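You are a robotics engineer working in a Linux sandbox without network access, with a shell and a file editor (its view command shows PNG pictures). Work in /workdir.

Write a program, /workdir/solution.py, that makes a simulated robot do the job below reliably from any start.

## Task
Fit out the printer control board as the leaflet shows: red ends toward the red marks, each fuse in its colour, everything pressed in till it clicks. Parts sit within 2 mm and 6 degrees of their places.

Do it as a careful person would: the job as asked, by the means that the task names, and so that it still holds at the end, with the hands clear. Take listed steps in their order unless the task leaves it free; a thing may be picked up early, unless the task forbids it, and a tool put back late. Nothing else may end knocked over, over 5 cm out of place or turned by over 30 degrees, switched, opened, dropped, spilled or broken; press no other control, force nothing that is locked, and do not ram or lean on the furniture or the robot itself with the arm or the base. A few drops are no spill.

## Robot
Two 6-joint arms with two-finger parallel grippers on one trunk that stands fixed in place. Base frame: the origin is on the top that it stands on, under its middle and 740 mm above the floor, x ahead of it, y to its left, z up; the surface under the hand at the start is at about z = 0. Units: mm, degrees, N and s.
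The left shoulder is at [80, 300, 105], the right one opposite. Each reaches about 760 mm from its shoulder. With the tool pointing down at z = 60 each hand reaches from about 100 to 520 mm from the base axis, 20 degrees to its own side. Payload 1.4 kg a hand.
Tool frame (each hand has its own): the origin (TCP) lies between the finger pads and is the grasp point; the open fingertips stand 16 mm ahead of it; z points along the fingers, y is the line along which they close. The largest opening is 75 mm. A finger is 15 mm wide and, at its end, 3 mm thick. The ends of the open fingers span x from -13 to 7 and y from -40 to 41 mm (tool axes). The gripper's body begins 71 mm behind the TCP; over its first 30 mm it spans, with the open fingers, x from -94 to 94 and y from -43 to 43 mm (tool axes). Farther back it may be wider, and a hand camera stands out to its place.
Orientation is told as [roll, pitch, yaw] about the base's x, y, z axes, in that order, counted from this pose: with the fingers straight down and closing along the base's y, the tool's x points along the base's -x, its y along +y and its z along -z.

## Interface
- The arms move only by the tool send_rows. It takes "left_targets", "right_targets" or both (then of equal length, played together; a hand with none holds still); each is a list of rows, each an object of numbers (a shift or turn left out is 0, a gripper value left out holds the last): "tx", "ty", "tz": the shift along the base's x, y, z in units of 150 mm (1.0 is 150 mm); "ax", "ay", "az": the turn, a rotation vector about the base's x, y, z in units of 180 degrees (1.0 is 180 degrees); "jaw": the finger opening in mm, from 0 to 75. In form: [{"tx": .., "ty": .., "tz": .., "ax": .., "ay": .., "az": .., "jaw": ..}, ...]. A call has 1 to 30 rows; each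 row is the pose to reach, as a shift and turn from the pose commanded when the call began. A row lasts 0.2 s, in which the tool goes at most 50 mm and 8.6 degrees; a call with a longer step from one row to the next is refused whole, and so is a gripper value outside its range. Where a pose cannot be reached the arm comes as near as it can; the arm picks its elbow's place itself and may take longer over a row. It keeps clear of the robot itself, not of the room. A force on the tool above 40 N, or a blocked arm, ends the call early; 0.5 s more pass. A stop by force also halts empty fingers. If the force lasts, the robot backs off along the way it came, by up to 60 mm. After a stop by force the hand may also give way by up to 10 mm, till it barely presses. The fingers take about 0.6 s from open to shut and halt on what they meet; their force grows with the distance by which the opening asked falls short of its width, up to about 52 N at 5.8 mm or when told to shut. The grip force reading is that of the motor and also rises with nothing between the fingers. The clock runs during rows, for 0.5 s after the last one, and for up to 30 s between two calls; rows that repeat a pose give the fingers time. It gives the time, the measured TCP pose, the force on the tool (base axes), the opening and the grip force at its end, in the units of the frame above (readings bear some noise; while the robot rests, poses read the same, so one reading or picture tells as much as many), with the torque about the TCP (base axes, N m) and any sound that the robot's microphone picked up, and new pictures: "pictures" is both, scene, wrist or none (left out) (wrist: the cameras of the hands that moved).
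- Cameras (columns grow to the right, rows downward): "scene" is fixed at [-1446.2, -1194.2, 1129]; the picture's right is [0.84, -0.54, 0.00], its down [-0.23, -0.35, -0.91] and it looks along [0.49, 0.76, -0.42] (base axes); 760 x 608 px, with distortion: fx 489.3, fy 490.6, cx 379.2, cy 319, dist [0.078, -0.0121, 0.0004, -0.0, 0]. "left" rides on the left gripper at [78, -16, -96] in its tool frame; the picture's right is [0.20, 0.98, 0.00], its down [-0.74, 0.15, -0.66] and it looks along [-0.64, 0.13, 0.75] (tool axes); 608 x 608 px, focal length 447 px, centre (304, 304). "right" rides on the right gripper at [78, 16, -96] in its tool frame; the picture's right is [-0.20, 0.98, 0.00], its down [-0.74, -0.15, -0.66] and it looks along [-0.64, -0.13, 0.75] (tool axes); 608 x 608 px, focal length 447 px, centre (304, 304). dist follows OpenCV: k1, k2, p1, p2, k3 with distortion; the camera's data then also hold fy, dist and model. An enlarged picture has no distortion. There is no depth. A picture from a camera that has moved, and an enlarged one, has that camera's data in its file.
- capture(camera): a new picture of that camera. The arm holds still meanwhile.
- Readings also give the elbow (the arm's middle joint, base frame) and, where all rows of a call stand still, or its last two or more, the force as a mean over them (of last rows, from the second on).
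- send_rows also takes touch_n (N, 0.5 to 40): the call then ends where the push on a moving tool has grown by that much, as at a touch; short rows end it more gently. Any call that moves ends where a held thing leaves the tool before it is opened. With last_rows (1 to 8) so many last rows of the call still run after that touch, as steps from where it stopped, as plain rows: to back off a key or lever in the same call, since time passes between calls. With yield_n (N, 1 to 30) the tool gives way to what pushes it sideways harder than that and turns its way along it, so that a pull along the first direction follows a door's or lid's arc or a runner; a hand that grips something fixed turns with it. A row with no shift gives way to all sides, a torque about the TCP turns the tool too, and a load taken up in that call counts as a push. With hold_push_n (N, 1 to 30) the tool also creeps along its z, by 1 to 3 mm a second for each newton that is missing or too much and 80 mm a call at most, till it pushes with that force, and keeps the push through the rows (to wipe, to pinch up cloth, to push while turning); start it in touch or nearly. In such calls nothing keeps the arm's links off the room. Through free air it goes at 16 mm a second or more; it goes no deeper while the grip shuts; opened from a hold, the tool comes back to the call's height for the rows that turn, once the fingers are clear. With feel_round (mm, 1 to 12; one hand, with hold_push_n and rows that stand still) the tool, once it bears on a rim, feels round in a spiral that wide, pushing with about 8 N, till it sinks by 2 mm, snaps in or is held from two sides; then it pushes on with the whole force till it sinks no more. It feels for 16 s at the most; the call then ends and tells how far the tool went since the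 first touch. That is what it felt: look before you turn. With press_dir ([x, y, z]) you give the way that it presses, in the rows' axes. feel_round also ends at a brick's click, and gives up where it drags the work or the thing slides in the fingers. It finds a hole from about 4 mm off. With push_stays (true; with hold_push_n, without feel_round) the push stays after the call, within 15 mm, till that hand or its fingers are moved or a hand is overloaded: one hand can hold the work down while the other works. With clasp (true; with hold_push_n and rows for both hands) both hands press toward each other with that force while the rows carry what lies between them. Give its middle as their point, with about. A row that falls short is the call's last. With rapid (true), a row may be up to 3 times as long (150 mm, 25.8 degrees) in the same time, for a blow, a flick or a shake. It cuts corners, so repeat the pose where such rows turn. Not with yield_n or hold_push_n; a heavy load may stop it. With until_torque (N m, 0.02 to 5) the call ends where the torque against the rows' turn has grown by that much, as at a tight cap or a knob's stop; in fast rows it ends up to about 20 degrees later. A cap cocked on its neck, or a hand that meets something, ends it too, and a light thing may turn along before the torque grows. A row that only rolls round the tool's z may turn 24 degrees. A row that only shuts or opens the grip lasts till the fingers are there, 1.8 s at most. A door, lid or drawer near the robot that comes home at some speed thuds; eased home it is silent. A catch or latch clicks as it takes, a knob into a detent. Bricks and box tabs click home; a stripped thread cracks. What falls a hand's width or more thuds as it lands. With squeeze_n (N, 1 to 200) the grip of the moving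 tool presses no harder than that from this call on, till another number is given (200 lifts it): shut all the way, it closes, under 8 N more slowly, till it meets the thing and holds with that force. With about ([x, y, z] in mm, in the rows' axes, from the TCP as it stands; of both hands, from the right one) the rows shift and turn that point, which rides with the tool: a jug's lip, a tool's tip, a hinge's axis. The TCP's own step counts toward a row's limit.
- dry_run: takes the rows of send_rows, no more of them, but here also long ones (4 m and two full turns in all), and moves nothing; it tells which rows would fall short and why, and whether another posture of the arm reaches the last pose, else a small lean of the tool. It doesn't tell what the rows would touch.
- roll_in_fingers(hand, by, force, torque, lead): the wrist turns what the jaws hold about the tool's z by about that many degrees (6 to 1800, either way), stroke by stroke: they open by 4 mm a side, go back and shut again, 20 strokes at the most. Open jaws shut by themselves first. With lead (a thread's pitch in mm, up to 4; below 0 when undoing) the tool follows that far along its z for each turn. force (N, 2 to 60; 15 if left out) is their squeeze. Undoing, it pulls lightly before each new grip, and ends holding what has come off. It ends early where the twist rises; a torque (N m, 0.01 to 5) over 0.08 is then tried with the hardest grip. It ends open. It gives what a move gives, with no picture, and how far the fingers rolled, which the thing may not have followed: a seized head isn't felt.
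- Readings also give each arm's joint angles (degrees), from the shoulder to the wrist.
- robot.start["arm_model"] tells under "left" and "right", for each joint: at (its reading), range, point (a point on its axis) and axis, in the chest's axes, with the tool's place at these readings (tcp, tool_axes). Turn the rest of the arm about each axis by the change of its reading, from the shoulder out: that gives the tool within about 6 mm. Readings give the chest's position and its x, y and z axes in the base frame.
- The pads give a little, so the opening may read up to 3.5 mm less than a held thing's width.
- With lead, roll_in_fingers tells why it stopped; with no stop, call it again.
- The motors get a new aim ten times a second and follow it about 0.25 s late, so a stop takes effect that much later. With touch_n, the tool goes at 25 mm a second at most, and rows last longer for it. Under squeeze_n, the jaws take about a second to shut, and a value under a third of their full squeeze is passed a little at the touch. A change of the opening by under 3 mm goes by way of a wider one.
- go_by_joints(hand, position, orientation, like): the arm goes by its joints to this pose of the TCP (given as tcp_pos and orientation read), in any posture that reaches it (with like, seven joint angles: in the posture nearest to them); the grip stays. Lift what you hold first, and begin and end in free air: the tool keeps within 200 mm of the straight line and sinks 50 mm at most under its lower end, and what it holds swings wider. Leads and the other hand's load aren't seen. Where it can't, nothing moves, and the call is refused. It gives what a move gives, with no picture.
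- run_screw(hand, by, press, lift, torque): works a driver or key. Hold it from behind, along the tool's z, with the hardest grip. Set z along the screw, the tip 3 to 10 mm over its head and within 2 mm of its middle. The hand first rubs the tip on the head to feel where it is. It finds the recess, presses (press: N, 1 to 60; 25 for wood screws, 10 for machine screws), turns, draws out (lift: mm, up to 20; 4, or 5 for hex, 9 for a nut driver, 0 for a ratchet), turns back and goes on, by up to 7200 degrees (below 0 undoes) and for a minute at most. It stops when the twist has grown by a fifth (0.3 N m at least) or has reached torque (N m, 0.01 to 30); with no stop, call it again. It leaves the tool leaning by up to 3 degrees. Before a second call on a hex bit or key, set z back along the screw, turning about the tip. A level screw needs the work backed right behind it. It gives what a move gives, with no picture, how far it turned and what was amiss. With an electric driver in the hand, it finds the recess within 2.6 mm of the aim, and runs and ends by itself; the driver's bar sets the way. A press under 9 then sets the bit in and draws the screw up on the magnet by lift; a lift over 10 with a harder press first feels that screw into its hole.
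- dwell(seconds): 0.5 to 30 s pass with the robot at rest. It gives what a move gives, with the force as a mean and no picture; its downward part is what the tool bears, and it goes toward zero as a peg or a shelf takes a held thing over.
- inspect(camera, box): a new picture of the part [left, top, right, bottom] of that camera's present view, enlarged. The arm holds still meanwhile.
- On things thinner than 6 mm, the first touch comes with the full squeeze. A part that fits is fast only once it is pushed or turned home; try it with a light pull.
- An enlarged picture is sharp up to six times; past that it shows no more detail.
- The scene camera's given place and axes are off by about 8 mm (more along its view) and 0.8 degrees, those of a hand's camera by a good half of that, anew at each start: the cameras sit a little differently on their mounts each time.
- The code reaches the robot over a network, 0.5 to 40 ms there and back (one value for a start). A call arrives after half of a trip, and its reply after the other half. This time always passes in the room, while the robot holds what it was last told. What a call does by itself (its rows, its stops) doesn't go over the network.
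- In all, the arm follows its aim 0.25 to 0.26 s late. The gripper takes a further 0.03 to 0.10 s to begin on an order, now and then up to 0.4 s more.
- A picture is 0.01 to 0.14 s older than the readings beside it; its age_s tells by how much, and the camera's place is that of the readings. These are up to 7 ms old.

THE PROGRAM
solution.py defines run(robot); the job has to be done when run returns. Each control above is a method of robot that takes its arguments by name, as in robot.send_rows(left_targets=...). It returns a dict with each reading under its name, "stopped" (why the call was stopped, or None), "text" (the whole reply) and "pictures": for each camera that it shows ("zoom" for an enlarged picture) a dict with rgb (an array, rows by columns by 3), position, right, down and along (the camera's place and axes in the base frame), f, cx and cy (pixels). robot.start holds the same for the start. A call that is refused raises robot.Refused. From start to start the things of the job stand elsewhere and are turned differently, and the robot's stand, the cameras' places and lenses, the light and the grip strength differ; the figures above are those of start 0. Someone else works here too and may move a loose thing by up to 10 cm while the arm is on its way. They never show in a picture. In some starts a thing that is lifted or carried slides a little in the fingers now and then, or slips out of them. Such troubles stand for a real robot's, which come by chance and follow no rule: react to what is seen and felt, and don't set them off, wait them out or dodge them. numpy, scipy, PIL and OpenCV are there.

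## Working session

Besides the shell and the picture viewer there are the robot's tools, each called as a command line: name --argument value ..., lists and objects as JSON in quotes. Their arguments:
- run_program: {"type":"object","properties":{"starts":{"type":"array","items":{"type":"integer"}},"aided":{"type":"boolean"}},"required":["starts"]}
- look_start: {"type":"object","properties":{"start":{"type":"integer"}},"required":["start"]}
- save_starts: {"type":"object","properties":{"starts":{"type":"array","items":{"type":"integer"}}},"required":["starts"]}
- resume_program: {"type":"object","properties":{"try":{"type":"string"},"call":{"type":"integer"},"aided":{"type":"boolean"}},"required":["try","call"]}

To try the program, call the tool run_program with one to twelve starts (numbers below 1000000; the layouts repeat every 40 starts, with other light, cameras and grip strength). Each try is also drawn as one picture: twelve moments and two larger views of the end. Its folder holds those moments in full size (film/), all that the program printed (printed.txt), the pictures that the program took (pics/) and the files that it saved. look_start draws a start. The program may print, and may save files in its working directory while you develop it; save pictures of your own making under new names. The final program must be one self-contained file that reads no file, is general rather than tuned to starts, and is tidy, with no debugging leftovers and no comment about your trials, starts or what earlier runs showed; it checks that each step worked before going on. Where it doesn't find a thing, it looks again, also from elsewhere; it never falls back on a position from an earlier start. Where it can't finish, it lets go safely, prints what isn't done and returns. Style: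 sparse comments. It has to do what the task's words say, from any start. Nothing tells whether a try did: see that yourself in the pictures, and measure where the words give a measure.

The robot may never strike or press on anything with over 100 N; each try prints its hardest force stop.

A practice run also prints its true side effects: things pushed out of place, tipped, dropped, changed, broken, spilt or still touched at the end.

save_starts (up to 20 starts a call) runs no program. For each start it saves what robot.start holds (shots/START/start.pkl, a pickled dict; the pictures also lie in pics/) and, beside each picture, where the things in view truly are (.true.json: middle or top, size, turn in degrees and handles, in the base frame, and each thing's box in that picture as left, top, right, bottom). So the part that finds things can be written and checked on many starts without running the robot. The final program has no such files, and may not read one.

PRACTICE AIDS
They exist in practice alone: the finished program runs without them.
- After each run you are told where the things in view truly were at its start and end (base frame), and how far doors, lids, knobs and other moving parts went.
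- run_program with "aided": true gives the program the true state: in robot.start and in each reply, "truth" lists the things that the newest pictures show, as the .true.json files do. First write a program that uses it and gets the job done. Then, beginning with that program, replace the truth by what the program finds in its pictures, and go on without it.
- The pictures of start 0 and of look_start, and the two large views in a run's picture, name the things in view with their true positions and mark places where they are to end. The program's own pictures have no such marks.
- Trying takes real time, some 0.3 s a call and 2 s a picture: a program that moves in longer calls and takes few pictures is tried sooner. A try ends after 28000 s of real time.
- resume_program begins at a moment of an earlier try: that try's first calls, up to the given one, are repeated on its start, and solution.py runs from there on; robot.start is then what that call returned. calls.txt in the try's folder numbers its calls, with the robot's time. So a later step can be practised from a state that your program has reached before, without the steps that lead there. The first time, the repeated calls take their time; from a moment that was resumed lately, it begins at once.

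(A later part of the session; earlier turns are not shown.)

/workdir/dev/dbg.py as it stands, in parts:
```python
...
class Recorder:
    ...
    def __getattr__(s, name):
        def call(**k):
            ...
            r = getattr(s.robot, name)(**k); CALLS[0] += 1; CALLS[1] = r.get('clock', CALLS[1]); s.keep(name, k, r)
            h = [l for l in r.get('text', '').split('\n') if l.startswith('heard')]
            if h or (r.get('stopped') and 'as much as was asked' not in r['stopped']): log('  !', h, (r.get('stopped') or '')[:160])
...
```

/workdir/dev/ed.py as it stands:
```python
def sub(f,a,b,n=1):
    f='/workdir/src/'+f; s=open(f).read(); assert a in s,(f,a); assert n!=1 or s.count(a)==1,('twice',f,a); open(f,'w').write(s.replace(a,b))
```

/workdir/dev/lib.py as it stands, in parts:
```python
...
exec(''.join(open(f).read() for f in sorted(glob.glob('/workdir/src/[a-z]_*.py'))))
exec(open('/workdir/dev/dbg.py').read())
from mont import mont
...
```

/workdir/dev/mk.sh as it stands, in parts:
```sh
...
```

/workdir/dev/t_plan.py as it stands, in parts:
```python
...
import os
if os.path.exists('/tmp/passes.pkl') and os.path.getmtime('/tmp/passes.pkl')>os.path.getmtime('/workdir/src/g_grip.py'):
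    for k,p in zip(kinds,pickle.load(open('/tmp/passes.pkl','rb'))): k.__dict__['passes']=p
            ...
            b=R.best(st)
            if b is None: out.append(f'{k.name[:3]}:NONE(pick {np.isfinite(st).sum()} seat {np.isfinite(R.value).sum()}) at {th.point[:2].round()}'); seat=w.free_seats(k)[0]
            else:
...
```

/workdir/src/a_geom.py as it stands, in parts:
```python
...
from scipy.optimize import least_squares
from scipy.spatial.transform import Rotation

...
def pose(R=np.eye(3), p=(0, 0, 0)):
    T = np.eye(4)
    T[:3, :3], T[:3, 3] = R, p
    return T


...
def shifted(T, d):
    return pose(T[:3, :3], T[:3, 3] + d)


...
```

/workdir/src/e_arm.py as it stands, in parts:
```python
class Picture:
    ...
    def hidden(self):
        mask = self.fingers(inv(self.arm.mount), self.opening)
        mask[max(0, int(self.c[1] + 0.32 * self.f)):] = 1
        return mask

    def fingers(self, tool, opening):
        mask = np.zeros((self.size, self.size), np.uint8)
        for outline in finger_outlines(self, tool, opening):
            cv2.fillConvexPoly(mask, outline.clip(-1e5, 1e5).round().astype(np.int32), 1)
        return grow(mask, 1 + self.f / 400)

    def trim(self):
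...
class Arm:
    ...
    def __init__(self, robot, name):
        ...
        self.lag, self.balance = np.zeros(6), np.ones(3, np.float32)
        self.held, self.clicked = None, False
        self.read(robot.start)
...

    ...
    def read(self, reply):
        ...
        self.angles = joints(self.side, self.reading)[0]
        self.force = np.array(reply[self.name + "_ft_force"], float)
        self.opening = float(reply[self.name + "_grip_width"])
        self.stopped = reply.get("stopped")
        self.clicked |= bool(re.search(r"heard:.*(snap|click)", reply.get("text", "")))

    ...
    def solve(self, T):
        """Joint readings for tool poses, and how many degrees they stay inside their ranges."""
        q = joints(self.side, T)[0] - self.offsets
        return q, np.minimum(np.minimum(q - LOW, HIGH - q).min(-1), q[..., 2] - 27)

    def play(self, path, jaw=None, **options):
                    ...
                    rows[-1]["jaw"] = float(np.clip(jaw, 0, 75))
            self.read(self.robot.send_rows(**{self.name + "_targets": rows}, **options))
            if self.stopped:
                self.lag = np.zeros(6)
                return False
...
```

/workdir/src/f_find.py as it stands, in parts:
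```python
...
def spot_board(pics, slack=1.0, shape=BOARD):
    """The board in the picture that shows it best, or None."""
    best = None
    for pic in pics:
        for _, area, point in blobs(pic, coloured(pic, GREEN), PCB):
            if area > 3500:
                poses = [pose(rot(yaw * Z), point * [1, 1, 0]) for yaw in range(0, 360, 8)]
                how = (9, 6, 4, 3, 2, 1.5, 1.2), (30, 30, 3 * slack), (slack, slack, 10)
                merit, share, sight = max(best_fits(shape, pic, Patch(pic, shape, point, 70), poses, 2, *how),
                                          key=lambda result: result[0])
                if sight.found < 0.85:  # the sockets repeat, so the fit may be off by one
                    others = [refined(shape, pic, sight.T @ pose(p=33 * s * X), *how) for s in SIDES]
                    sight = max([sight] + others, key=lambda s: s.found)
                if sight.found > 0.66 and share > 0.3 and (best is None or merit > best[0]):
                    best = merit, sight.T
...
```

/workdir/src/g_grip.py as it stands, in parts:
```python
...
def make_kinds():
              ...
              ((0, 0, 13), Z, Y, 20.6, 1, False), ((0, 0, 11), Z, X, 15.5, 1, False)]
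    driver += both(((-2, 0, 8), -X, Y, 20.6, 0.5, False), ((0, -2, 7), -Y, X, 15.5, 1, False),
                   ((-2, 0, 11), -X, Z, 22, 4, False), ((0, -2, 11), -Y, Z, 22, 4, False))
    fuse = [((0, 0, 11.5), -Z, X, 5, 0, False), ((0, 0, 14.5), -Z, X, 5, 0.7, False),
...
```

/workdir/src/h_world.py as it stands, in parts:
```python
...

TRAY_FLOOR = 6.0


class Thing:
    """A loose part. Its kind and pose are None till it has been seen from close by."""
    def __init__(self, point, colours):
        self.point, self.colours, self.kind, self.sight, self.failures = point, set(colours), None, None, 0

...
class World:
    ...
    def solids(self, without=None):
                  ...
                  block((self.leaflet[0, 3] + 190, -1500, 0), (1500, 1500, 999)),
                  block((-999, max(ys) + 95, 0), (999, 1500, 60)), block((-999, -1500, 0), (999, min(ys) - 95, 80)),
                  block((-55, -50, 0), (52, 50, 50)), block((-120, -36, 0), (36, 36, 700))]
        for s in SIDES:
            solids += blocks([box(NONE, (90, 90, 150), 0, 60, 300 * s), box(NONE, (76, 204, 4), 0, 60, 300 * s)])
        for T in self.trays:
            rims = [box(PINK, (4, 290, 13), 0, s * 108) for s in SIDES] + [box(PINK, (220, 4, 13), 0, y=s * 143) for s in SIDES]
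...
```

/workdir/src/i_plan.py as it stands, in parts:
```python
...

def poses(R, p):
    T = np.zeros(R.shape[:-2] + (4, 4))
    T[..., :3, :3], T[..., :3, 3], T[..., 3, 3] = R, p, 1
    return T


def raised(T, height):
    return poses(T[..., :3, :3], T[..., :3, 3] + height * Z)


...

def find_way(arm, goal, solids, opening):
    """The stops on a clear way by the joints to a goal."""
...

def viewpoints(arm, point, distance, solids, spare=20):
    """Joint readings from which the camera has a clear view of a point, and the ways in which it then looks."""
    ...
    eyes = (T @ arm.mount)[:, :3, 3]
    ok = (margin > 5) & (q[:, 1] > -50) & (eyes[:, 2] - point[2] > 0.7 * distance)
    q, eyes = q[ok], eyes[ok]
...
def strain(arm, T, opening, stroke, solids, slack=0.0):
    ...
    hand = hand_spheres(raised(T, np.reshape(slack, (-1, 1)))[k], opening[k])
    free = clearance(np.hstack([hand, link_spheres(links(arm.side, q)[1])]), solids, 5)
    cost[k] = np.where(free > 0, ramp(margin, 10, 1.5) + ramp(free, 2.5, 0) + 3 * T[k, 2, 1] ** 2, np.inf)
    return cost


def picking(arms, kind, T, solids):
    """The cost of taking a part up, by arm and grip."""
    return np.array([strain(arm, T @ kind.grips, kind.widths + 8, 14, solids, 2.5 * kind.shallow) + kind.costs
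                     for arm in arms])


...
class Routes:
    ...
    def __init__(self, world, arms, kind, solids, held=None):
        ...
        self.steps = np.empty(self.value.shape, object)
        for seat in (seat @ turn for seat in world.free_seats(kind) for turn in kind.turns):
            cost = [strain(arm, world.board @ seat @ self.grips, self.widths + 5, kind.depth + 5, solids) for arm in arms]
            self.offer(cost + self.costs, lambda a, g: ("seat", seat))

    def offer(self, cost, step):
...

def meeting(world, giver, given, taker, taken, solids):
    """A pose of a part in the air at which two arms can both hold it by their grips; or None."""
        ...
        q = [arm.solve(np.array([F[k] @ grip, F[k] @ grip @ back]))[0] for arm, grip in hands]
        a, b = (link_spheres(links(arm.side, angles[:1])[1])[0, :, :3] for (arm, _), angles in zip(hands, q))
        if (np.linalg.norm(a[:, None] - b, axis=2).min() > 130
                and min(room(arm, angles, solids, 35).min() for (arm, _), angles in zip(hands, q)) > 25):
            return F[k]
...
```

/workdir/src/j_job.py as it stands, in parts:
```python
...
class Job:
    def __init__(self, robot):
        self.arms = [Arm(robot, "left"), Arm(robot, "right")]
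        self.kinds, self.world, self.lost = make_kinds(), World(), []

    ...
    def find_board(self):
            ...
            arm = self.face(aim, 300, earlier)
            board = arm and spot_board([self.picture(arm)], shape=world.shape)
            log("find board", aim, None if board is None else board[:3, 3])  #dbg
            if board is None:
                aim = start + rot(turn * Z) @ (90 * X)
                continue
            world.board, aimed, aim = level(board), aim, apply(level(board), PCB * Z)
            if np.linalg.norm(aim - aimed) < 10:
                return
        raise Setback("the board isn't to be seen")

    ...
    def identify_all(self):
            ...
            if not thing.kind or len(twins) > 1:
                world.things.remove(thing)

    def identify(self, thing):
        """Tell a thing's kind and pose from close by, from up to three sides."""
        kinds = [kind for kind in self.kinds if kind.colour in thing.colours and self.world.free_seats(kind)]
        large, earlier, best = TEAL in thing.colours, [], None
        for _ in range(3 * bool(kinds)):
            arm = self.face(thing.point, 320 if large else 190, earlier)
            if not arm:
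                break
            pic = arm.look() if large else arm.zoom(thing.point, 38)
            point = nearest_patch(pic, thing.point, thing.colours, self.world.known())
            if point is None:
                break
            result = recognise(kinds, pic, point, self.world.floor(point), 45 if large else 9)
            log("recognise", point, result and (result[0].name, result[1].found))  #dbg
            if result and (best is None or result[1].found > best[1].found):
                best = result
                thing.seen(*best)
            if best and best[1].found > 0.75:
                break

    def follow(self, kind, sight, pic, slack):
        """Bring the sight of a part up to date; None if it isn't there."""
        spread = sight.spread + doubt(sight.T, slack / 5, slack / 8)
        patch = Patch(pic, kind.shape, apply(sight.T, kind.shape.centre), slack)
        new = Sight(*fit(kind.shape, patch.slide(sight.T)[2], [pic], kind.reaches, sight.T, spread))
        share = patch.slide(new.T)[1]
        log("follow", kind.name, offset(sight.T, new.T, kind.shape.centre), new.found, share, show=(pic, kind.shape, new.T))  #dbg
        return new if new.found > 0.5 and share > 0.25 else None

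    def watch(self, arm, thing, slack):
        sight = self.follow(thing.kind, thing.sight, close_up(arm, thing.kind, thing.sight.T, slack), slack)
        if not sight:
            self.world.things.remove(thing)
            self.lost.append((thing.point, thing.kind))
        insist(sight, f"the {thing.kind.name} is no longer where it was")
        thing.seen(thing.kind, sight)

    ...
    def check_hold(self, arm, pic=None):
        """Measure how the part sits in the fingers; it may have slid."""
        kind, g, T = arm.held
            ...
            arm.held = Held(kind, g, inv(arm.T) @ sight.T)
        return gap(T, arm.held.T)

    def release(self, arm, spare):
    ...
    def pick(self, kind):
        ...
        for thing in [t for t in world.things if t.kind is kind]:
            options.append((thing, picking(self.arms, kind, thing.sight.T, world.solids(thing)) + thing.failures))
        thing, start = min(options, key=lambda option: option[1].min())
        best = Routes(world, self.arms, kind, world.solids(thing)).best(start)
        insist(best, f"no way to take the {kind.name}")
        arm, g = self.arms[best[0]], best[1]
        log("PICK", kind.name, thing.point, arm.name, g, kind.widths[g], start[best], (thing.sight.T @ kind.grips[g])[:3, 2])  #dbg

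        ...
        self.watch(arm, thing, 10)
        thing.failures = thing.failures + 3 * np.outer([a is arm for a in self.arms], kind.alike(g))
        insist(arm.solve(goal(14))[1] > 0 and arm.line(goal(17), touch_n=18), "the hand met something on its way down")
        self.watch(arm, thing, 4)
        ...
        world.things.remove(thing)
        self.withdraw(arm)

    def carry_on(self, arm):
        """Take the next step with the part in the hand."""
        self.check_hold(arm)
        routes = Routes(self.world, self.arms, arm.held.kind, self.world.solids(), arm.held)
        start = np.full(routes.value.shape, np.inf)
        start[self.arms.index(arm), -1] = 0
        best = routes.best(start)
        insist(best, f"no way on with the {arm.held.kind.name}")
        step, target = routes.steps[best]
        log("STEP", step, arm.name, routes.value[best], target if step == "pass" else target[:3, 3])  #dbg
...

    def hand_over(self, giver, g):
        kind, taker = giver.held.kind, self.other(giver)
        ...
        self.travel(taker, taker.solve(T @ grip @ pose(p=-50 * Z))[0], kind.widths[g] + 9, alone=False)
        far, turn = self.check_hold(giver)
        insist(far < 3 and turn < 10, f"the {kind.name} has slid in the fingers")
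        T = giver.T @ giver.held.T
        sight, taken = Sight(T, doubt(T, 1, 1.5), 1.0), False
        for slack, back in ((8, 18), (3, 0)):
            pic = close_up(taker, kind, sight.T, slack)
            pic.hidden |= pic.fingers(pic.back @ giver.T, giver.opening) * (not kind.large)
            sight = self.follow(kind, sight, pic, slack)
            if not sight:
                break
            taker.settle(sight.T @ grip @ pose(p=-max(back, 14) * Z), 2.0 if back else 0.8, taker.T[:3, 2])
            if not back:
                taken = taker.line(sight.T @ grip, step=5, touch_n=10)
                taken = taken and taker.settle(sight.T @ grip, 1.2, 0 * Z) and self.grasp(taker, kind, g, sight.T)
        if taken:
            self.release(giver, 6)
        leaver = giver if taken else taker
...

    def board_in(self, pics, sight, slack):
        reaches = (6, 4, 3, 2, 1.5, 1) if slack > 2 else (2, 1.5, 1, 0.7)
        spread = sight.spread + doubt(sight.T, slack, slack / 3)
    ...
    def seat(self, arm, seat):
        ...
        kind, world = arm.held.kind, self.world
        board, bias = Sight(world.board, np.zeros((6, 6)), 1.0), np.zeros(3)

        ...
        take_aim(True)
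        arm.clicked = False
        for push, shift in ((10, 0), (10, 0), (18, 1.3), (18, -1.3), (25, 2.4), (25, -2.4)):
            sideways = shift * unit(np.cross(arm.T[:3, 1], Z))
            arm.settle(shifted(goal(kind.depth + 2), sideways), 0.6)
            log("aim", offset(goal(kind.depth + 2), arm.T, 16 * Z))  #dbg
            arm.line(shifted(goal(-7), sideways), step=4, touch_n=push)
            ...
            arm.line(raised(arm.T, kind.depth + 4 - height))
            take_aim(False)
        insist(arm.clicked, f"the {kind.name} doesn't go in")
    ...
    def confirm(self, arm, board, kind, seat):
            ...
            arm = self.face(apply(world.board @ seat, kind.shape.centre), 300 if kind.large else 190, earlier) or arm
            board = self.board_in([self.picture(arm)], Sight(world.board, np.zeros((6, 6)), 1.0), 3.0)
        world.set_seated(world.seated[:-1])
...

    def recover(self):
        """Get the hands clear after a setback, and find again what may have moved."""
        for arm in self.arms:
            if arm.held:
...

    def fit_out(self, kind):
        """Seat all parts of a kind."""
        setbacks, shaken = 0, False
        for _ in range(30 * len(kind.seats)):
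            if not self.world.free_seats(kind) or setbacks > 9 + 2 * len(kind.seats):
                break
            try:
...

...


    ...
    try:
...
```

View /tmp/m.png

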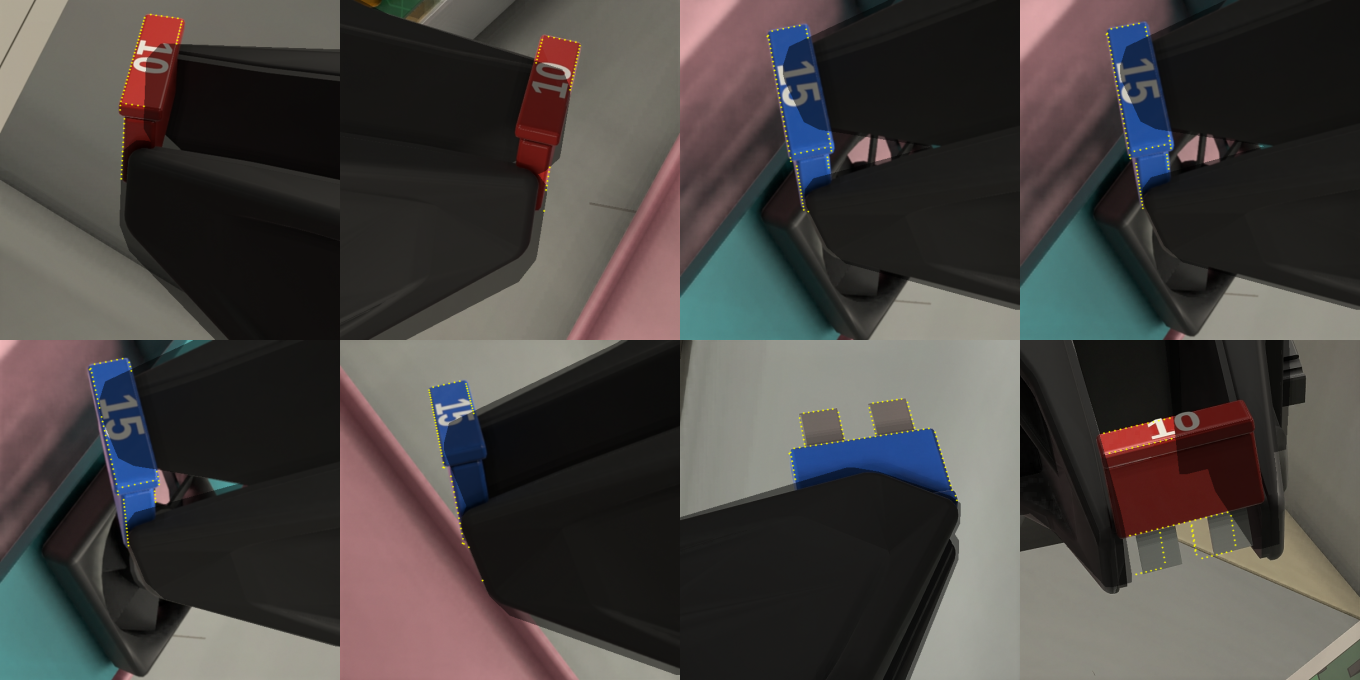

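```bash
cd /workdir/dev; cat > /tmp/e1.py <<'E'
import sys; sys.path.insert(0,'/workdir/dev')
from ed import sub
import re
sub('a_geom.py',"from scipy.spatial.transform","from scipy.sparse.csgraph import dijkstra\nfrom scipy.spatial.transform")
# arm
sub('e_arm.py',"self.held, self.clicked = None, False","self.held, self.clicked, self.barred = None, False, []")
sub('e_arm.py','''        """Joint readings for tool poses, and how many degrees they stay inside their ranges."""
        q = joints(self.side, T)[0] - self.offsets
        return q, np.minimum(np.minimum(q - LOW, HIGH - q).min(-1), q[..., 2] - 27)
''','''        """Joint readings for tool poses, and their margins."""
        q = joints(self.side, T)[0] - self.offsets
        return q, self.margin(q)

    def margin(self, q):
        """How many degrees joint readings stay inside their ranges and away from postures that were refused."""
        return np.min([np.minimum(q - LOW, HIGH - q).min(-1), q[..., 2] - 27]
                      + [np.abs(q - other).max(-1) - 10 for other in self.barred], 0)
''')
sub('e_arm.py','''            self.read(self.robot.send_rows(**{self.name + "_targets": rows}, **options))
            if self.stopped:
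''','''            reply = self.robot.send_rows(**{self.name + "_targets": rows}, **options)
            self.read(reply)
            if refused := re.search(r"row (\\d+): the arm would meet the robot", reply["text"]):
                self.barred.append(joints(self.side, path[first + int(refused[1]) - 1])[0])
            if reply["stopped"] or "out of reach" in reply["text"]:
''')
sub('e_arm.py','''        self.stopped = reply.get("stopped")\n''','''        self.stopped = reply.get("stopped")  #dbg\n''')
sub('e_arm.py','''        self.force = np.array(reply[self.name + "_ft_force"], float)\n''','''        self.force = np.array(reply[self.name + "_ft_force"], float)  #dbg\n''')
sub('e_arm.py','''        mask = self.fingers(inv(self.arm.mount), self.opening)
        mask[max(0, int(self.c[1] + 0.32 * self.f)):] = 1
        return mask

    def fingers(self, tool, opening):
        mask = np.zeros((self.size, self.size), np.uint8)
        for outline in finger_outlines(self, tool, opening):
            cv2.fillConvexPoly(mask, outline.clip(-1e5, 1e5).round().astype(np.int32), 1)
        return grow(mask, 1 + self.f / 400)
''','''        """The pixels that the hand itself covers."""
        mask = np.zeros((self.size, self.size), np.uint8)
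        for outline in finger_outlines(self, inv(self.arm.mount), self.opening):
            cv2.fillConvexPoly(mask, outline.clip(-1e5, 1e5).round().astype(np.int32), 1)
        mask[max(0, int(self.c[1] + 0.32 * self.f)):] = 1
        return grow(mask, 1 + self.f / 400)
''')
# board search
sub('f_find.py','''                poses = [pose(rot(yaw * Z), point * [1, 1, 0]) for yaw in range(0, 360, 8)]
                how = (9, 6, 4, 3, 2, 1.5, 1.2), (30, 30, 3 * slack), (slack, slack, 10)
                merit, share, sight = max(best_fits(shape, pic, Patch(pic, shape, point, 70), poses, 2, *how),
                                          key=lambda result: result[0])
''','''                for reach in (70, 35):
                    T = max(map(Patch(pic, shape, point, reach).slide, placings(point)), key=lambda t: t[0])[2]
                    point = pic.point(pic.pixel(apply(T, PCB * Z)), PCB)
                how = (9, 6, 4, 3, 2, 1.5, 1.2), (30, 30, 3 * slack), (slack, slack, 10)
                merit, share, sight = max(best_fits(shape, pic, Patch(pic, shape, point, 20), placings(point), 2, *how),
                                          key=lambda result: (result[0], result[2].found))
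''')
sub('f_find.py','''    best = None
    for pic in pics:
        for _, area, point in blobs(pic, coloured(pic, GREEN), PCB):
            if area > 3500:''','''    def placings(point):
        return [pose(rot(yaw * Z), point * [1, 1, 0]) for yaw in range(0, 360, 8)]

    best = None
    for pic in pics:
        for _, area, point in blobs(pic, coloured(pic, GREEN), PCB):
            if area > 3000:''')
sub('f_find.py',"if sight.found > 0.66 and share > 0.3 and (best","if sight.found > (0.66 if share > 0.3 else 0.8) and (best")
# grips
sub('g_grip.py',"driver += both(((-2, 0, 8), -X, Y, 20.6, 0.5, False), ((0, -2, 7), -Y, X, 15.5, 1, False),\n","driver += both(((-2, 0, 8), -X, Y, 20.6, 0.5, False), ((-1, 0, 12.5), -X, Y, 20.6, 1, False),\n                   ((0, -2, 7), -Y, X, 15.5, 1, False),\n")
# world
sub('h_world.py','''TRAY_FLOOR = 6.0
''','''TRAY_FLOOR = 6.0
TRUNK = [block((-55, -50, 0), (52, 50, 50)), block((-120, -36, 0), (36, 36, 700))] + [
    block((15, 300 * s - 45, 0), (105, 300 * s + 45, 150)) for s in SIDES]
''')
sub('h_world.py',"self.point, self.colours, self.kind, self.sight, self.failures = point, set(colours), None, None, 0","self.point, self.colours, self.kind, self.sight = point, set(colours), None, None")
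sub('h_world.py','''min(ys) - 95, 80)),
                  block((-55, -50, 0), (52, 50, 50)), block((-120, -36, 0), (36, 36, 700))]
        for s in SIDES:
            solids += blocks([box(NONE, (90, 90, 150), 0, 60, 300 * s), box(NONE, (76, 204, 4), 0, 60, 300 * s)])
''','''min(ys) - 95, 80))]
        solids += TRUNK + blocks([box(NONE, (76, 204, 4), 0, 60, 300 * s) for s in SIDES])
''')
# plan
s=open('/workdir/src/i_plan.py').read()
a=s.index('def find_way'); b=s.index('def viewpoints')
s=s[:a]+'''def detours(arm, q):
    """Postures by way of which an arm may leave another one, or come to it."""
    T = arm.tool(q)
    back = T @ pose(p=-70 * Z)
    options = [arm.solve(eased(arm, P)) for P in (raised(T, 50), raised(T, 110), back, raised(back, 80))]
    return [np.r_[np.clip(q[0], -60, 25), PARK[1:5], q[5]]] + [k for k, margin in options if margin > 0]


def find_way(arm, goal, solids, opening):
    """The stops on a clear way by the joints to a goal."""
    ends = np.array([arm.angles, goal])
    tips, free = arm.tool(ends)[:, :3, 3], room(arm, ends, solids, opening)

    def lack(a, b):
        q = np.linspace(a, b, int(np.abs(b - a).max() / 3) + 2)
        away = np.linalg.norm(arm.tool(q)[:, None, :3, 3] - tips, axis=2)
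        wanted = np.minimum((free + 0.15 * away).min(1), 20) - 1.5
        return max((wanted - room(arm, q, solids, opening)).max(), -arm.margin(q).min(), 0)

    knots = np.vstack([ends] + [detours(arm, q) for q in ends])
    cost, checked = 30 + np.abs(knots[:, None] - knots).max(2), set()
    while True:
        before, way = dijkstra(cost, indices=0, return_predecessors=True)[1], [1]
        while way[0]:
            way.insert(0, before[way[0]])
        fresh = set(zip(way, way[1:])) - checked
        if not fresh:
            log("way", way, [lack(*knots[[i, j]]) for i, j in zip(way, way[1:])]) if sum(cost[i, j] - 30 - np.abs(knots[i] - knots[j]).max() for i, j in zip(way, way[1:])) > 300 else 0  #dbg
            return knots[way[1:]]
        for i, j in fresh:
            cost[i, j] += 100 * lack(knots[i], knots[j])
        checked |= fresh


'''+s[b:]
open('/workdir/src/i_plan.py','w').write(s)
sub('i_plan.py',"ok = (margin > 5) & (q[:, 1] > -50) &","ok = (margin > 5) & (q[:, 1] > -50) & (q[:, 2] < 145) &")
sub('i_plan.py','''    free = clearance(np.hstack([hand, link_spheres(links(arm.side, q)[1])]), solids, 5)
    cost[k] = np.where(free > 0, ramp(margin, 10, 1.5) + ramp(free, 2.5, 0) + 3 * T[k, 2, 1] ** 2, np.inf)
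    return cost
''','''    spheres = np.hstack([hand, link_spheres(links(arm.side, q)[1])])
    free = clearance(spheres, solids, 5)
    cramped = 5 * ramp(clearance(spheres[:, spheres[0, :, 3] > 10] if len(k) else spheres, TRUNK, 24), 24, 10)
    cramped += 3 * ramp(q[:, 2], 138, 152) + ramp(margin, 10, 1.5) + ramp(free, 2.5, 0)
    cost[k] = np.where(free > 0, cramped + 3 * T[k, 2, 1] ** 2, np.inf)
    return cost


def screened(arm, T, point, solids):
    """For tool poses, whether something close to a point hides it from the camera."""
    ways = unit((T @ arm.mount)[:, :3, 3] - point)
    line = point + ways[:, None] * np.arange(8, 45, 4)[:, None]
    return clearance(np.dstack([line, np.zeros(line.shape[:2])]), solids, 1) < 0
''')
sub('i_plan.py','''    return np.array([strain(arm, T @ kind.grips, kind.widths + 8, 14, solids, 2.5 * kind.shallow) + kind.costs
                     for arm in arms])
''','''    tools, point = T @ kind.grips, apply(T, kind.shape.centre)
    return np.array([strain(arm, tools, kind.widths + 8, 14, solids, 2.5 * kind.shallow) + kind.costs
                     + 2.5 * screened(arm, tools, point, solids) for arm in arms])


def dragging(arms, thing, solids):
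    """How to drag a part to where it can be gripped: arm, tool pose, opening and shift; or None.

    A flat part is dragged under the shut fingertips, any other one between them at whatever angle."""
    kind, point = thing.kind, thing.point
    corners = apply(thing.sight.T, kind.shape.corners).reshape(-1, 3)
    low, high = corners[:, 2].min(), corners[:, 2].max()
    if high - low < 9:
        tip = apply(thing.sight.T, [0, 0, 11.5]) + 2 * Z
        opening, dislike = np.zeros(len(LEANS)), 8 * (1 + LEANS[:, 2, 2])
    else:
        tip = point + (high - 9 - point[2]) * Z
        body = corners[corners[:, 2] > tip[2] - 5]
        opening = 2 * np.abs((body - tip) @ LEANS[:, :, 1].T).max(0) + 8
        dislike = 20 * LEANS[:, 2, 1] ** 2 + opening / 8
    T = poses(LEANS, tip - 16 * LEANS[:, :, 2])
    start = np.array([strain(arm, T, opening, 14, solids, 2) + dislike + 2.5 * screened(arm, T, point, solids)
                      for arm in arms])
    outline, options = np.c_[corners[:, :2], np.full(len(corners), low + 5)], []
    for shift in (rot(way * Z) @ X * far for way in range(0, 360, 30) for far in (28, 55)):
        swept = np.vstack([outline + unit(shift) * far for far in np.arange(12, np.linalg.norm(shift) + 12, 4)])
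        if distances(swept, solids).min() > 0:
            cost = picking(arms, kind, shifted(thing.sight.T, shift), solids).min() + np.linalg.norm(shift) / 40
            for a, arm in enumerate(arms):
                k = np.argsort(start[a])[:30]
                total = cost + start[a, k] + strain(arm, raised(T[k], 0) + pose(p=shift) - np.eye(4), opening[k], 14, solids, 2)
                options.append((total.min(), arm, T[k[total.argmin()]], opening[k[total.argmin()]], shift))
    best = min(options, key=lambda option: option[0], default=[np.inf])
    return best[1:] if np.isfinite(best[0]) else None
''')
sub('i_plan.py','''def raised(T, height):
    return poses(T[..., :3, :3], T[..., :3, 3] + height * Z)
''','''def raised(T, height):
    return shifted(T, height * Z)
''')
sub('i_plan.py','''def poses(R, p):
    T = np.zeros(R.shape[:-2] + (4, 4))
    T[..., :3, :3], T[..., :3, 3], T[..., 3, 3] = R, p, 1
    return T


''','')
sub('i_plan.py','poses(','pose(',9)
sub('i_plan.py','raised(T[k], 0) + pose(p=shift) - np.eye(4)','shifted(T[k], shift)')
sub('a_geom.py','''    T = np.eye(4)
    T[:3, :3], T[:3, 3] = R, p
''','''    T = np.zeros(R.shape[:-2] + (4, 4))
    T[..., :3, :3], T[..., :3, 3], T[..., 3, 3] = R, p, 1
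''')
sub('a_geom.py',"    return pose(T[:3, :3], T[:3, 3] + d)","    return pose(T[..., :3, :3], T[..., :3, 3] + d)")
sub('d_kin.py','''    T = np.zeros(R.shape[:-2] + (4, 4))
    T[..., :3, :3], T[..., :3, 3], T[..., 3, 3] = R @ AHEAD, knuckle + R @ HAND, 1
    return T, np.stack''','''    return pose(R @ AHEAD, knuckle + R @ HAND), np.stack''')
sub('i_plan.py','''        for seat in (seat @ turn for seat in world.free_seats(kind) for turn in kind.turns):
            cost = [strain(arm, world.board @ seat @ self.grips, self.widths + 5, kind.depth + 5, solids) for arm in arms]
            self.offer(cost + self.costs, lambda a, g: ("seat", seat))
''','''        unsteady = 12 * self.shallow + 6 * (self.grips[:, 2, 2] > -0.77)
        for seat in (seat @ turn for seat in world.free_seats(kind) for turn in kind.turns):
            cost = [strain(arm, world.board @ seat @ self.grips, self.widths + 5, kind.depth + 5, solids) for arm in arms]
            self.offer(cost + self.costs + unsteady, lambda a, g: ("seat", seat))
''')
sub('i_plan.py','''def meeting(''','''def lodging(world, arm, solids):
    """A pose in which the part in a hand can be let go, however it then falls; or None."""
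    shape, options = arm.held.kind.shape, []
    for spot in free_spots(world, solids):
        T = pose(LEANS, spot) @ arm.held.T
        T = shifted(T, (spot - T[:, :3, :3] @ shape.centre - T[:, :3, 3]) * [1, 1, 0])
        T = raised(T, spot[2] - (shape.corners.reshape(-1, 3) @ T[:, 2, :3].T + T[:, 2, 3]).min(0)[:, None])
        tools = T @ inv(arm.held.T)
        cost = strain(arm, tools, np.full(len(T), arm.opening + 9), 14, solids, 3) - 3 * np.abs(T[:, 2, :3]).max(1)
        k = np.argsort(cost)[:40]
        cost = cost[k] + 9 * (room(arm, arm.solve(raised(tools[k], 3))[0], solids, arm.opening) < 0)
        options.append((cost.min(), T[k[cost.argmin()]]))
    cost, T = min(options, key=lambda option: option[0], default=(np.inf, None))
    return T if np.isfinite(cost) else None


def meeting(''')
sub('i_plan.py','''        a, b = (link_spheres(links(arm.side, angles[:1])[1])[0, :, :3] for (arm, _), angles in zip(hands, q))
        if (np.linalg.norm(a[:, None] - b, axis=2).min() > 130
''','''        a, b = (link_spheres(links(arm.side, angles[:1])[1])[0, :, :3] for (arm, _), angles in zip(hands, q))
        if (np.linalg.norm(a[:, None] - b, axis=2).min() > 150
''')
E
python /tmp/e1.py; cat > /tmp/e2.py <<'E'
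import sys; sys.path.insert(0,'/workdir/dev')
from ed import sub
f='j_job.py'
sub(f,"self.kinds, self.world, self.lost = make_kinds(), World(), []","self.kinds, self.world, self.lost, self.tried = make_kinds(), World(), [], []")
sub(f,'''            board = arm and spot_board([self.picture(arm)], shape=world.shape)
            log("find board", aim, None if board is None else board[:3, 3])  #dbg
            if board is None:
                aim = start + rot(turn * Z) @ (90 * X)
                continue
            world.board, aimed, aim = level(board), aim, apply(level(board), PCB * Z)
            if np.linalg.norm(aim - aimed) < 10:
                return
''','''            if arm:
                pic = self.picture(arm)
                sight = self.board_in([pic])
                if sight.found > 0.72:
                    world.board = level(sight.T)
                    return
                board = spot_board([pic], shape=world.shape)
                log("find board", aim, None if board is None else board[:3, 3])  #dbg
                if board is not None:
                    world.board, aimed, aim = level(board), aim, apply(level(board), PCB * Z)
                    if np.linalg.norm(aim - aimed) < 10:
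                        return
                    continue
            aim = start + rot(turn * Z) @ (90 * X)
''')
sub(f,'''    def follow(self, kind, sight, pic, slack):
        """Bring the sight of a part up to date; None if it isn't there."""
''','''    def follow(self, arm, kind, sight, slack):
        """Bring the sight of a part up to date; None if it isn't there."""
        pic = close_up(arm, kind, sight.T, slack)
''')
sub(f,"return new if new.found > 0.5 and share > 0.25 else None","return new if new.found > (0.45 if share > 0.25 else 0.6) else None")
sub(f,"sight = self.follow(thing.kind, thing.sight, close_up(arm, thing.kind, thing.sight.T, slack), slack)","sight = self.follow(arm, thing.kind, thing.sight, slack)")
sub(f,'''            options.append((thing, picking(self.arms, kind, thing.sight.T, world.solids(thing)) + thing.failures))
        thing, start = min(options, key=lambda option: option[1].min())
        best = Routes(world, self.arms, kind, world.solids(thing)).best(start)
        insist(best, f"no way to take the {kind.name}")
        arm, g = self.arms[best[0]], best[1]
''','''            failures = [cost for point, cost in self.tried if np.linalg.norm(point - thing.point) < 12]
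            options.append((thing, picking(self.arms, kind, thing.sight.T, world.solids(thing)) + sum(failures), failures))
        thing, start, failures = min(options, key=lambda option: option[1].min())
        best = np.isfinite(start.min()) and Routes(world, self.arms, kind, world.solids(thing)).best(start)
        if (not best or len(failures) % 3 == 2) and not kind.large:
            self.tried.append((thing.point, 0))
            return self.dislodge(thing)
        insist(best, f"no way to take the {kind.name}")
        arm, g = self.arms[best[0]], best[1]
        self.tried.append((thing.point, 3 * np.outer([a is arm for a in self.arms], kind.alike(g))))
''')
sub(f,'''        thing.failures = thing.failures + 3 * np.outer([a is arm for a in self.arms], kind.alike(g))
''','')
sub(f,'''        world.things.remove(thing)
        self.withdraw(arm)

''','''        world.things.remove(thing)
        self.tried.pop()
        self.withdraw(arm)

    def dislodge(self, thing):
        """Drag a part out of a tight spot."""
        kind, solids = thing.kind, self.world.solids(thing)
        plan = dragging(self.arms, thing, solids)
        insist(plan, f"no way to take the {kind.name}")
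        arm, T, opening, shift = plan
        log("DRAG", kind.name, thing.point, arm.name, T[:3, 2], opening, shift)  #dbg
        first = thing.point

        def goal(height):
            return shifted(T, thing.point - first + height * Z)

        self.travel(arm, hover(arm, T), opening)
        self.watch(arm, thing, 10)
        insist(arm.line(goal(17), touch_n=18), "the hand met something on its way down")
        self.watch(arm, thing, 4)
        arm.settle(goal(14), 1.0)
        arm.line(goal(0 if opening else -6), step=4, touch_n=8)
        log("down", offset(goal(0), arm.T, 16 * Z)[:3], arm.stopped)  #dbg
        insist(arm.T[2, 3] - goal(0)[2, 3] < 4, f"the fingers didn't get down to the {kind.name}")
        if opening:
            arm.jaws(0)
            arm.line(shifted(arm.T, shift + 2 * Z), step=5)
            arm.line(goal(0) + pose(p=shift) - np.eye(4), step=3, touch_n=8)
            arm.jaws(opening)
        else:
            arm.line(shifted(arm.T, shift), step=3, hold_push_n=5, press_dir=[0, 0, -1])
        log("dragged", (arm.T - goal(0))[:3, 3], arm.opening, arm.force)  #dbg
        self.withdraw(arm)
        self.world.things.remove(thing)
        self.world.things.append(Thing(thing.point + shift, [kind.colour]))
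        self.identify_all()

''')
sub(f,"goal(0) + pose(p=shift) - np.eye(4)","shifted(goal(0), shift)")
sub(f,'''        insist(best, f"no way on with the {arm.held.kind.name}")
        step, target''','''        if not best:
            self.let_go(arm)
        insist(best, "there was no way on with the part in the hand")
        step, target''')
sub(f,'''    def hand_over(self, giver, g):''','''    def let_go(self, arm):
        T = lodging(self.world, arm, self.world.solids())
        insist(T is not None, "there is no room to put a part down")
        self.put(arm, T)

    def hand_over(self, giver, g):''')
sub(f,'''        far, turn = self.check_hold(giver)
        insist(far < 3 and turn < 10, f"the {kind.name} has slid in the fingers")
        T = giver.T @ giver.held.T
        sight, taken = Sight(T, doubt(T, 1, 1.5), 1.0), False
        for slack, back in ((8, 18), (3, 0)):
            pic = close_up(taker, kind, sight.T, slack)
            pic.hidden |= pic.fingers(pic.back @ giver.T, giver.opening) * (not kind.large)
            sight = self.follow(kind, sight, pic, slack)
            if not sight:
                break
            taker.settle(sight.T @ grip @ pose(p=-max(back, 14) * Z), 2.0 if back else 0.8, taker.T[:3, 2])
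            if not back:
                taken = taker.line(sight.T @ grip, step=5, touch_n=10)
                taken = taken and taker.settle(sight.T @ grip, 1.2, 0 * Z) and self.grasp(taker, kind, g, sight.T)
        if taken:
''','''        taken = self.check_hold(giver) and self.take(taker, kind, g, giver.T @ giver.held.T)
        if taken:
''')
sub(f,'''    def board_in(self, pics, sight, slack):
''','''    def take(self, arm, kind, g, T):
        """Close in on a part that the other hand holds out, and grip it."""
        sight, grip = Sight(T, doubt(T, 3.5, 1.5), 1.0), kind.grips[g]
        for slack, back, tolerance in ((11, 20, 2.0), (4, 14, 0.8)):
            sight = self.follow(arm, kind, sight, slack)
            if not (sight and arm.settle(sight.T @ grip @ pose(p=-back * Z), tolerance, arm.T[:3, 2])):
                return False
        return (arm.line(sight.T @ grip, step=5, touch_n=10) and arm.settle(sight.T @ grip, 1.2, 0 * Z)
                and self.grasp(arm, kind, g, sight.T))

    def board_in(self, pics, sight=None, slack=3.0):
        """The board in pictures, near an earlier sight of it or else near where it is taken to be."""
        sight = sight or Sight(self.world.board, np.zeros((6, 6)), 1.0)
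''')
sub(f,'''        """Measure how the part sits in the fingers; it may have slid."""''','''        """Measure how the part sits in the fingers. Tells whether that is much as it was."""''')
sub(f,"        return gap(T, arm.held.T)\n","        far, turn = gap(T, arm.held.T)\n        return far < 3.5 and turn < 10\n")
s=open('/workdir/src/'+f).read()
a=s.index('        board, bias = Sight(world.board'); b=s.index('        arm.clicked = False')
s=s[:a]+'''        board = Sight(world.board, np.zeros((6, 6)), 1.0)

        def goal(height):
            return raised(board.T @ seat @ inv(arm.held.T), height)

        def take_aim(slack):
            nonlocal board
            pics = [arm.look()] + ([] if kind.large else [close_up(arm, kind, arm.T @ arm.held.T, 14)])
            self.check_hold(arm, pics[-1])
            for pic in pics:
                pic.hide(kind.shape, arm.T @ arm.held.T)
            sight = self.board_in(pics, board, slack)
            insist(sight.found > 0.45 or kind.large, "the board is no longer where it was")
            board = sight if sight.found > 0.45 else board
            insist(arm.solve(goal(0))[1] > 0, "the seat is out of reach with this grip")

        aside = -60 * np.sign(arm.mount[1, 3]) * Y * kind.large  # so that the camera sees past the part
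        self.travel(arm, hover(arm, goal(0) @ pose(p=aside)))
        if not self.check_hold(arm):
            return
        board = self.board_in([self.picture(arm)])
        insist(board.found > 0.55, "the board is no longer where it was")
        world.board = level(board.T)
        if kind.large:
            self.travel(arm, hover(arm, goal(0)))
        insist(arm.line(goal(kind.depth + 6), touch_n=18), "the hand met something on its way down")
        take_aim(1.0)
'''+s[b:]
a=s.index('    def fit_out(')
s=s[:a]+'''    def fit_out(self, kind):
        """Seat all parts of a kind. Tells whether that worked."""
        patience, shaken, self.tried = 12 + 3 * len(kind.seats), False, []
        patience = 4 + len(kind.seats)  #dbg
        for _ in range(10 + 10 * len(kind.seats)):
            if not self.world.free_seats(kind) or patience < 0:
                break
            try:
                if shaken:
                    self.recover()
                shaken = False
                holders = [arm for arm in self.arms if arm.held]
                if holders:
                    self.carry_on(holders[0])
                elif any(thing.kind is kind for thing in self.world.things):
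                    self.pick(kind)
                else:
                    patience -= 3
                    self.take_stock()
            except Setback as trouble:
                log("SETBACK", trouble, [a.stopped for a in self.arms])  #dbg
                patience, shaken = patience - 1, True
        return not self.world.free_seats(kind)

    def finish(self):
        """Put down what is held, and take the hands away."""
        for _ in range(4):
            try:
                self.get_clear()
                for arm in self.arms:
                    if arm.held:
                        self.let_go(arm)
                for arm in self.arms:
                    self.park(arm)
                return
            except Setback as trouble:
                print(trouble)


def run(robot):
    robot = Recorder(robot)  #dbg
    job = Job(robot)
    JOB.append(job)  #dbg
    try:
        job.get_bearings()
        for kind in job.kinds:
            if not (job.fit_out(kind) or go_on(job)):  #dbg
                break  #dbg
            continue  #dbg
            if not job.fit_out(kind):
                break
    except Setback as trouble:
        print(trouble)
    job.finish()
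    left = [kind.name for kind in job.kinds for _ in job.world.free_seats(kind)]
    print("Not fitted: " + ", ".join(left) if left else "All parts are fitted.")
'''
open('/workdir/src/'+f,'w').write(s)
sub(f,"            arm.settle(shifted(goal(kind.depth + 2), sideways), 0.6)\n",'''            insist(arm.settle(shifted(goal(kind.depth + 2), sideways), 0.6), "the hand was stopped over the seat")\n''')
sub(f,"take_aim(False)","take_aim(0.3)")
sub(f,"board = self.board_in([self.picture(arm)], Sight(world.board, np.zeros((6, 6)), 1.0), 3.0)","board = self.board_in([self.picture(arm)])")
sub(f,'''    def recover(self):
        """Get the hands clear after a setback, and find again what may have moved."""
''','''    def get_clear(self):
        """Note what has slipped out of the fingers, and lift the hands."""
''')
sub(f,'''                self.withdraw(arm)
        self.find_board()
''','''                self.withdraw(arm)

    def recover(self):
        """Find again, after a setback, what may have moved."""
        self.get_clear()
        self.find_board()
''')
E
python /tmp/e2.py; cat >> dbg.py <<'E'
def go_on(job):
    job.finish(); return True
E
python - <<'E'
s=open('/workdir/dev/dbg.py').read()
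s=s.replace("if l.startswith('heard')]","if l.startswith('heard')] + re.findall(r'row \\d+: .*degrees', r.get('text', ''))")
open('/workdir/dev/dbg.py','w').write(s)
s=open('/workdir/dev/t_plan.py').read()
s=s.replace("""            if b is None: out.append(""","""            if b is None: d=dragging(A,th,solids); out.append('DRAG %s'%(d and (d[0].name,d[1][:3,2].round(1),d[1][2,1].round(2),round(d[2]),d[3].round()),)); out.append(""")
open('/workdir/dev/t_plan.py','w').write(s)
E
export OMP_NUM_THREADS=1; python t_plan.py 4 > /tmp/a.txt; (python t_plan.py 6 9 13 14 21 >> /tmp/a.txt & python t_plan.py 26 31 34 36 38 39 > /tmp/b.txt; wait); cat /tmp/a.txt /tmp/b.txt | sed 's/np.float64//g; s/array//g; s/ste:Lsea0 //g'
```

```text
4 6s DRAG ('left', ([ 0.5, -0.5, -0.7]), (0.0), 25, ([-14.,  24.,   0.])) ste:NONE(pick 0 seat 567) at [614. 422.] blu:Lpas7 red:Rpas11 ter:Lsea0 ter:Rsea1 wir:Lsea1 fan:Lsea2
6 7s ste:Lput6 ste:Lsea3 DRAG ('right', ([ 0.,  0., -1.]), (0.0), 0, ([ 0., 28.,  0.])) blu:NONE(pick 0 seat 518) at [ 359. -266.] red:Rpas8 ter:Lsea0 ter:Rsea0 wir:Rsea2 fan:Lsea0
9 7s ste:Rsea1 DRAG ('left', ([ 0. ,  0.2, -1. ]), (0.06), 35, ([-24., -14.,   0.])) ste:NONE(pick 0 seat 576) at [245. 295.] ste:Lsea1 blu:Lpas7 red:Rpas8 ter:Rsea1 ter:Rsea4 wir:Rsea1 fan:Rsea0
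13 3s blu:Rpas10 DRAG ('right', ([-0. , -0.2, -1. ]), (0.0), 0, ([-28.,   0.,   0.])) red:NONE(pick 0 seat 516) at [ 226. -235.] ter:Rsea0 ter:Rsea0 wir:Rsea1 fan:Rsea0
14 10s ste:Lput6 ste:Lsea3 ste:Lput18 ste:Lsea1 ste:Lpas14 DRAG ('left', ([ 0.,  0., -1.]), (0.0), 0, ([ 0., 28.,  0.])) blu:NONE(pick 0 seat 516) at [ 207. -130.] red:Rpas7 ter:Rsea0 ter:Rsea0 wir:Rsea1 fan:Rsea0
21 6s ste:Lsea3 ste:Lput19 blu:Rpas8 red:Lpas8 ter:Rsea1 ter:Rsea1 wir:Lsea1 fan:Rsea0
26 7s ste:Lsea1 ste:Lsea3 ste:Lsea4 ste:Lsea4 blu:Rpas10 DRAG ('right', ([ 0.,  0., -1.]), (0.0), 0, ([ 0., 28.,  0.])) red:NONE(pick 0 seat 524) at [338. -78.] ter:Rsea0 ter:Rpas7 wir:Rsea1 fan:Lsea0
31 9s ste:Lsea3 ste:Lput15 blu:Rput17 red:Lpas7 ter:Lsea0 ter:Rsea0 wir:Rsea1 fan:Rsea0
34 6s DRAG ('left', ([ 0.5, -0.5, -0.7]), (-0.33), 33, ([ 0., 28.,  0.])) ste:NONE(pick 0 seat 576) at [576. 357.] blu:Lpas10 red:Rpas10 ter:Lsea0 ter:Lsea0 wir:Lput8 fan:Rput4
36 8s ste:Lsea3 ste:Lpas12 blu:Rpas13 DRAG None red:NONE(pick 0 seat 500) at [ 244. -370.] ter:Rsea1 ter:Lsea0 wir:Rsea1 fan:Rsea1
38 7s ste:Lsea3 ste:Lpas13 blu:Rpas7 red:Rpas8 ter:Rsea0 ter:Rsea0 wir:Rsea1 fan:Rsea0
39 6s ste:Lsea3 ste:Lput6 ste:Lsea3 blu:Rpas12 red:Rpas10 ter:Rsea1 ter:Lsea0 wir:Rsea1 fan:Lsea0
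```

```bash
cd /workdir/dev; python - <<'E'
from ed import sub
sub('i_plan.py',"for way in range(0, 360, 30) for far in (28, 55)):","for way in range(0, 360, 20) for far in (24, 50)):")
sub('i_plan.py',"np.linalg.norm(shift) + 12, 4)","np.linalg.norm(shift) + 5, 4)")
E
export OMP_NUM_THREADS=1; python t_plan.py 36 | cut -c1-200; cat > v4.py <<'E'
from replay import *
for n,cs in ((0,(414,418,423)),(13,(330,333)),(15,(481,483,487))):
    M=Moment(f'029_start{n}')
    for c in cs:
        pic=M.pic(c); w=M.j.world; t0=time.time(); T=spot_board([pic],shape=w.shape); print(n,c,None if T is None else np.round(gap(T,w.board)),round(time.time()-t0,1))
for n in (1,2,3,5):
    A,pics,B=load_cal(n)
    for a in A.values(): a.adjust(np.zeros(9))
    t0=time.time(); T=spot_board(pics,4); print(n,None if T is None else np.round(gap(T,B)),round(time.time()-t0,1))
E
python v4.py; ./mk.sh
```

```text
36 8s ste:Lsea0 ste:Lsea0 ste:Lsea3 ste:Lpas12 ste:Lsea0 blu:Rpas13 DRAG ('right', array([ 0.,  0., -1.]), np.float64(0.0), 0, array([ 4., 24.,  0.])) red:NONE(pick 0 seat 500) at [ 244. -370.] ter:Rs
0 414 [2. 0.] 2.3
0 418 [2. 0.] 2.1
0 423 None 0.0
13 330 [2. 0.] 1.9
Traceback (most recent call last):
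  File "/workdir/dev/v4.py", line 5, in <module>
    pic=M.pic(c); w=M.j.world; t0=time.time(); T=spot_board([pic],shape=w.shape); print(n,c,None if T is None else np.round(gap(T,w.board)),round(time.time()-t0,1))
  File "/workdir/dev/replay.py", line 42, in pic
    j=s.job(i-1); n,k,r=s.R.R[i]; return Picture(list(s.R.get(i)['pictures'].values())[0],j.arms[k['camera']=='right'])
  File "/workdir/dev/replay.py", line 35, in job
    restore(s.j,s.S[i])
                ~~~^^^
KeyError: 332
```

```bash
cd /workdir/dev; export OMP_NUM_THREADS=1; sed -i 's/((0,(414,418,423)),(13,(330,333)),/(/; s/(15,(481,483,487)))/(15,(481,483,487)),)/' v4.py; python v4.py
```

```text
15 481 [1. 1.] 1.7
15 483 [2. 1.] 1.5
15 487 [2. 0.] 2.3
1 [24.  4.] 5.8
2 [31.  7.] 10.5
3 [14.  3.] 8.9
5 [17.  3.] 10.6
```

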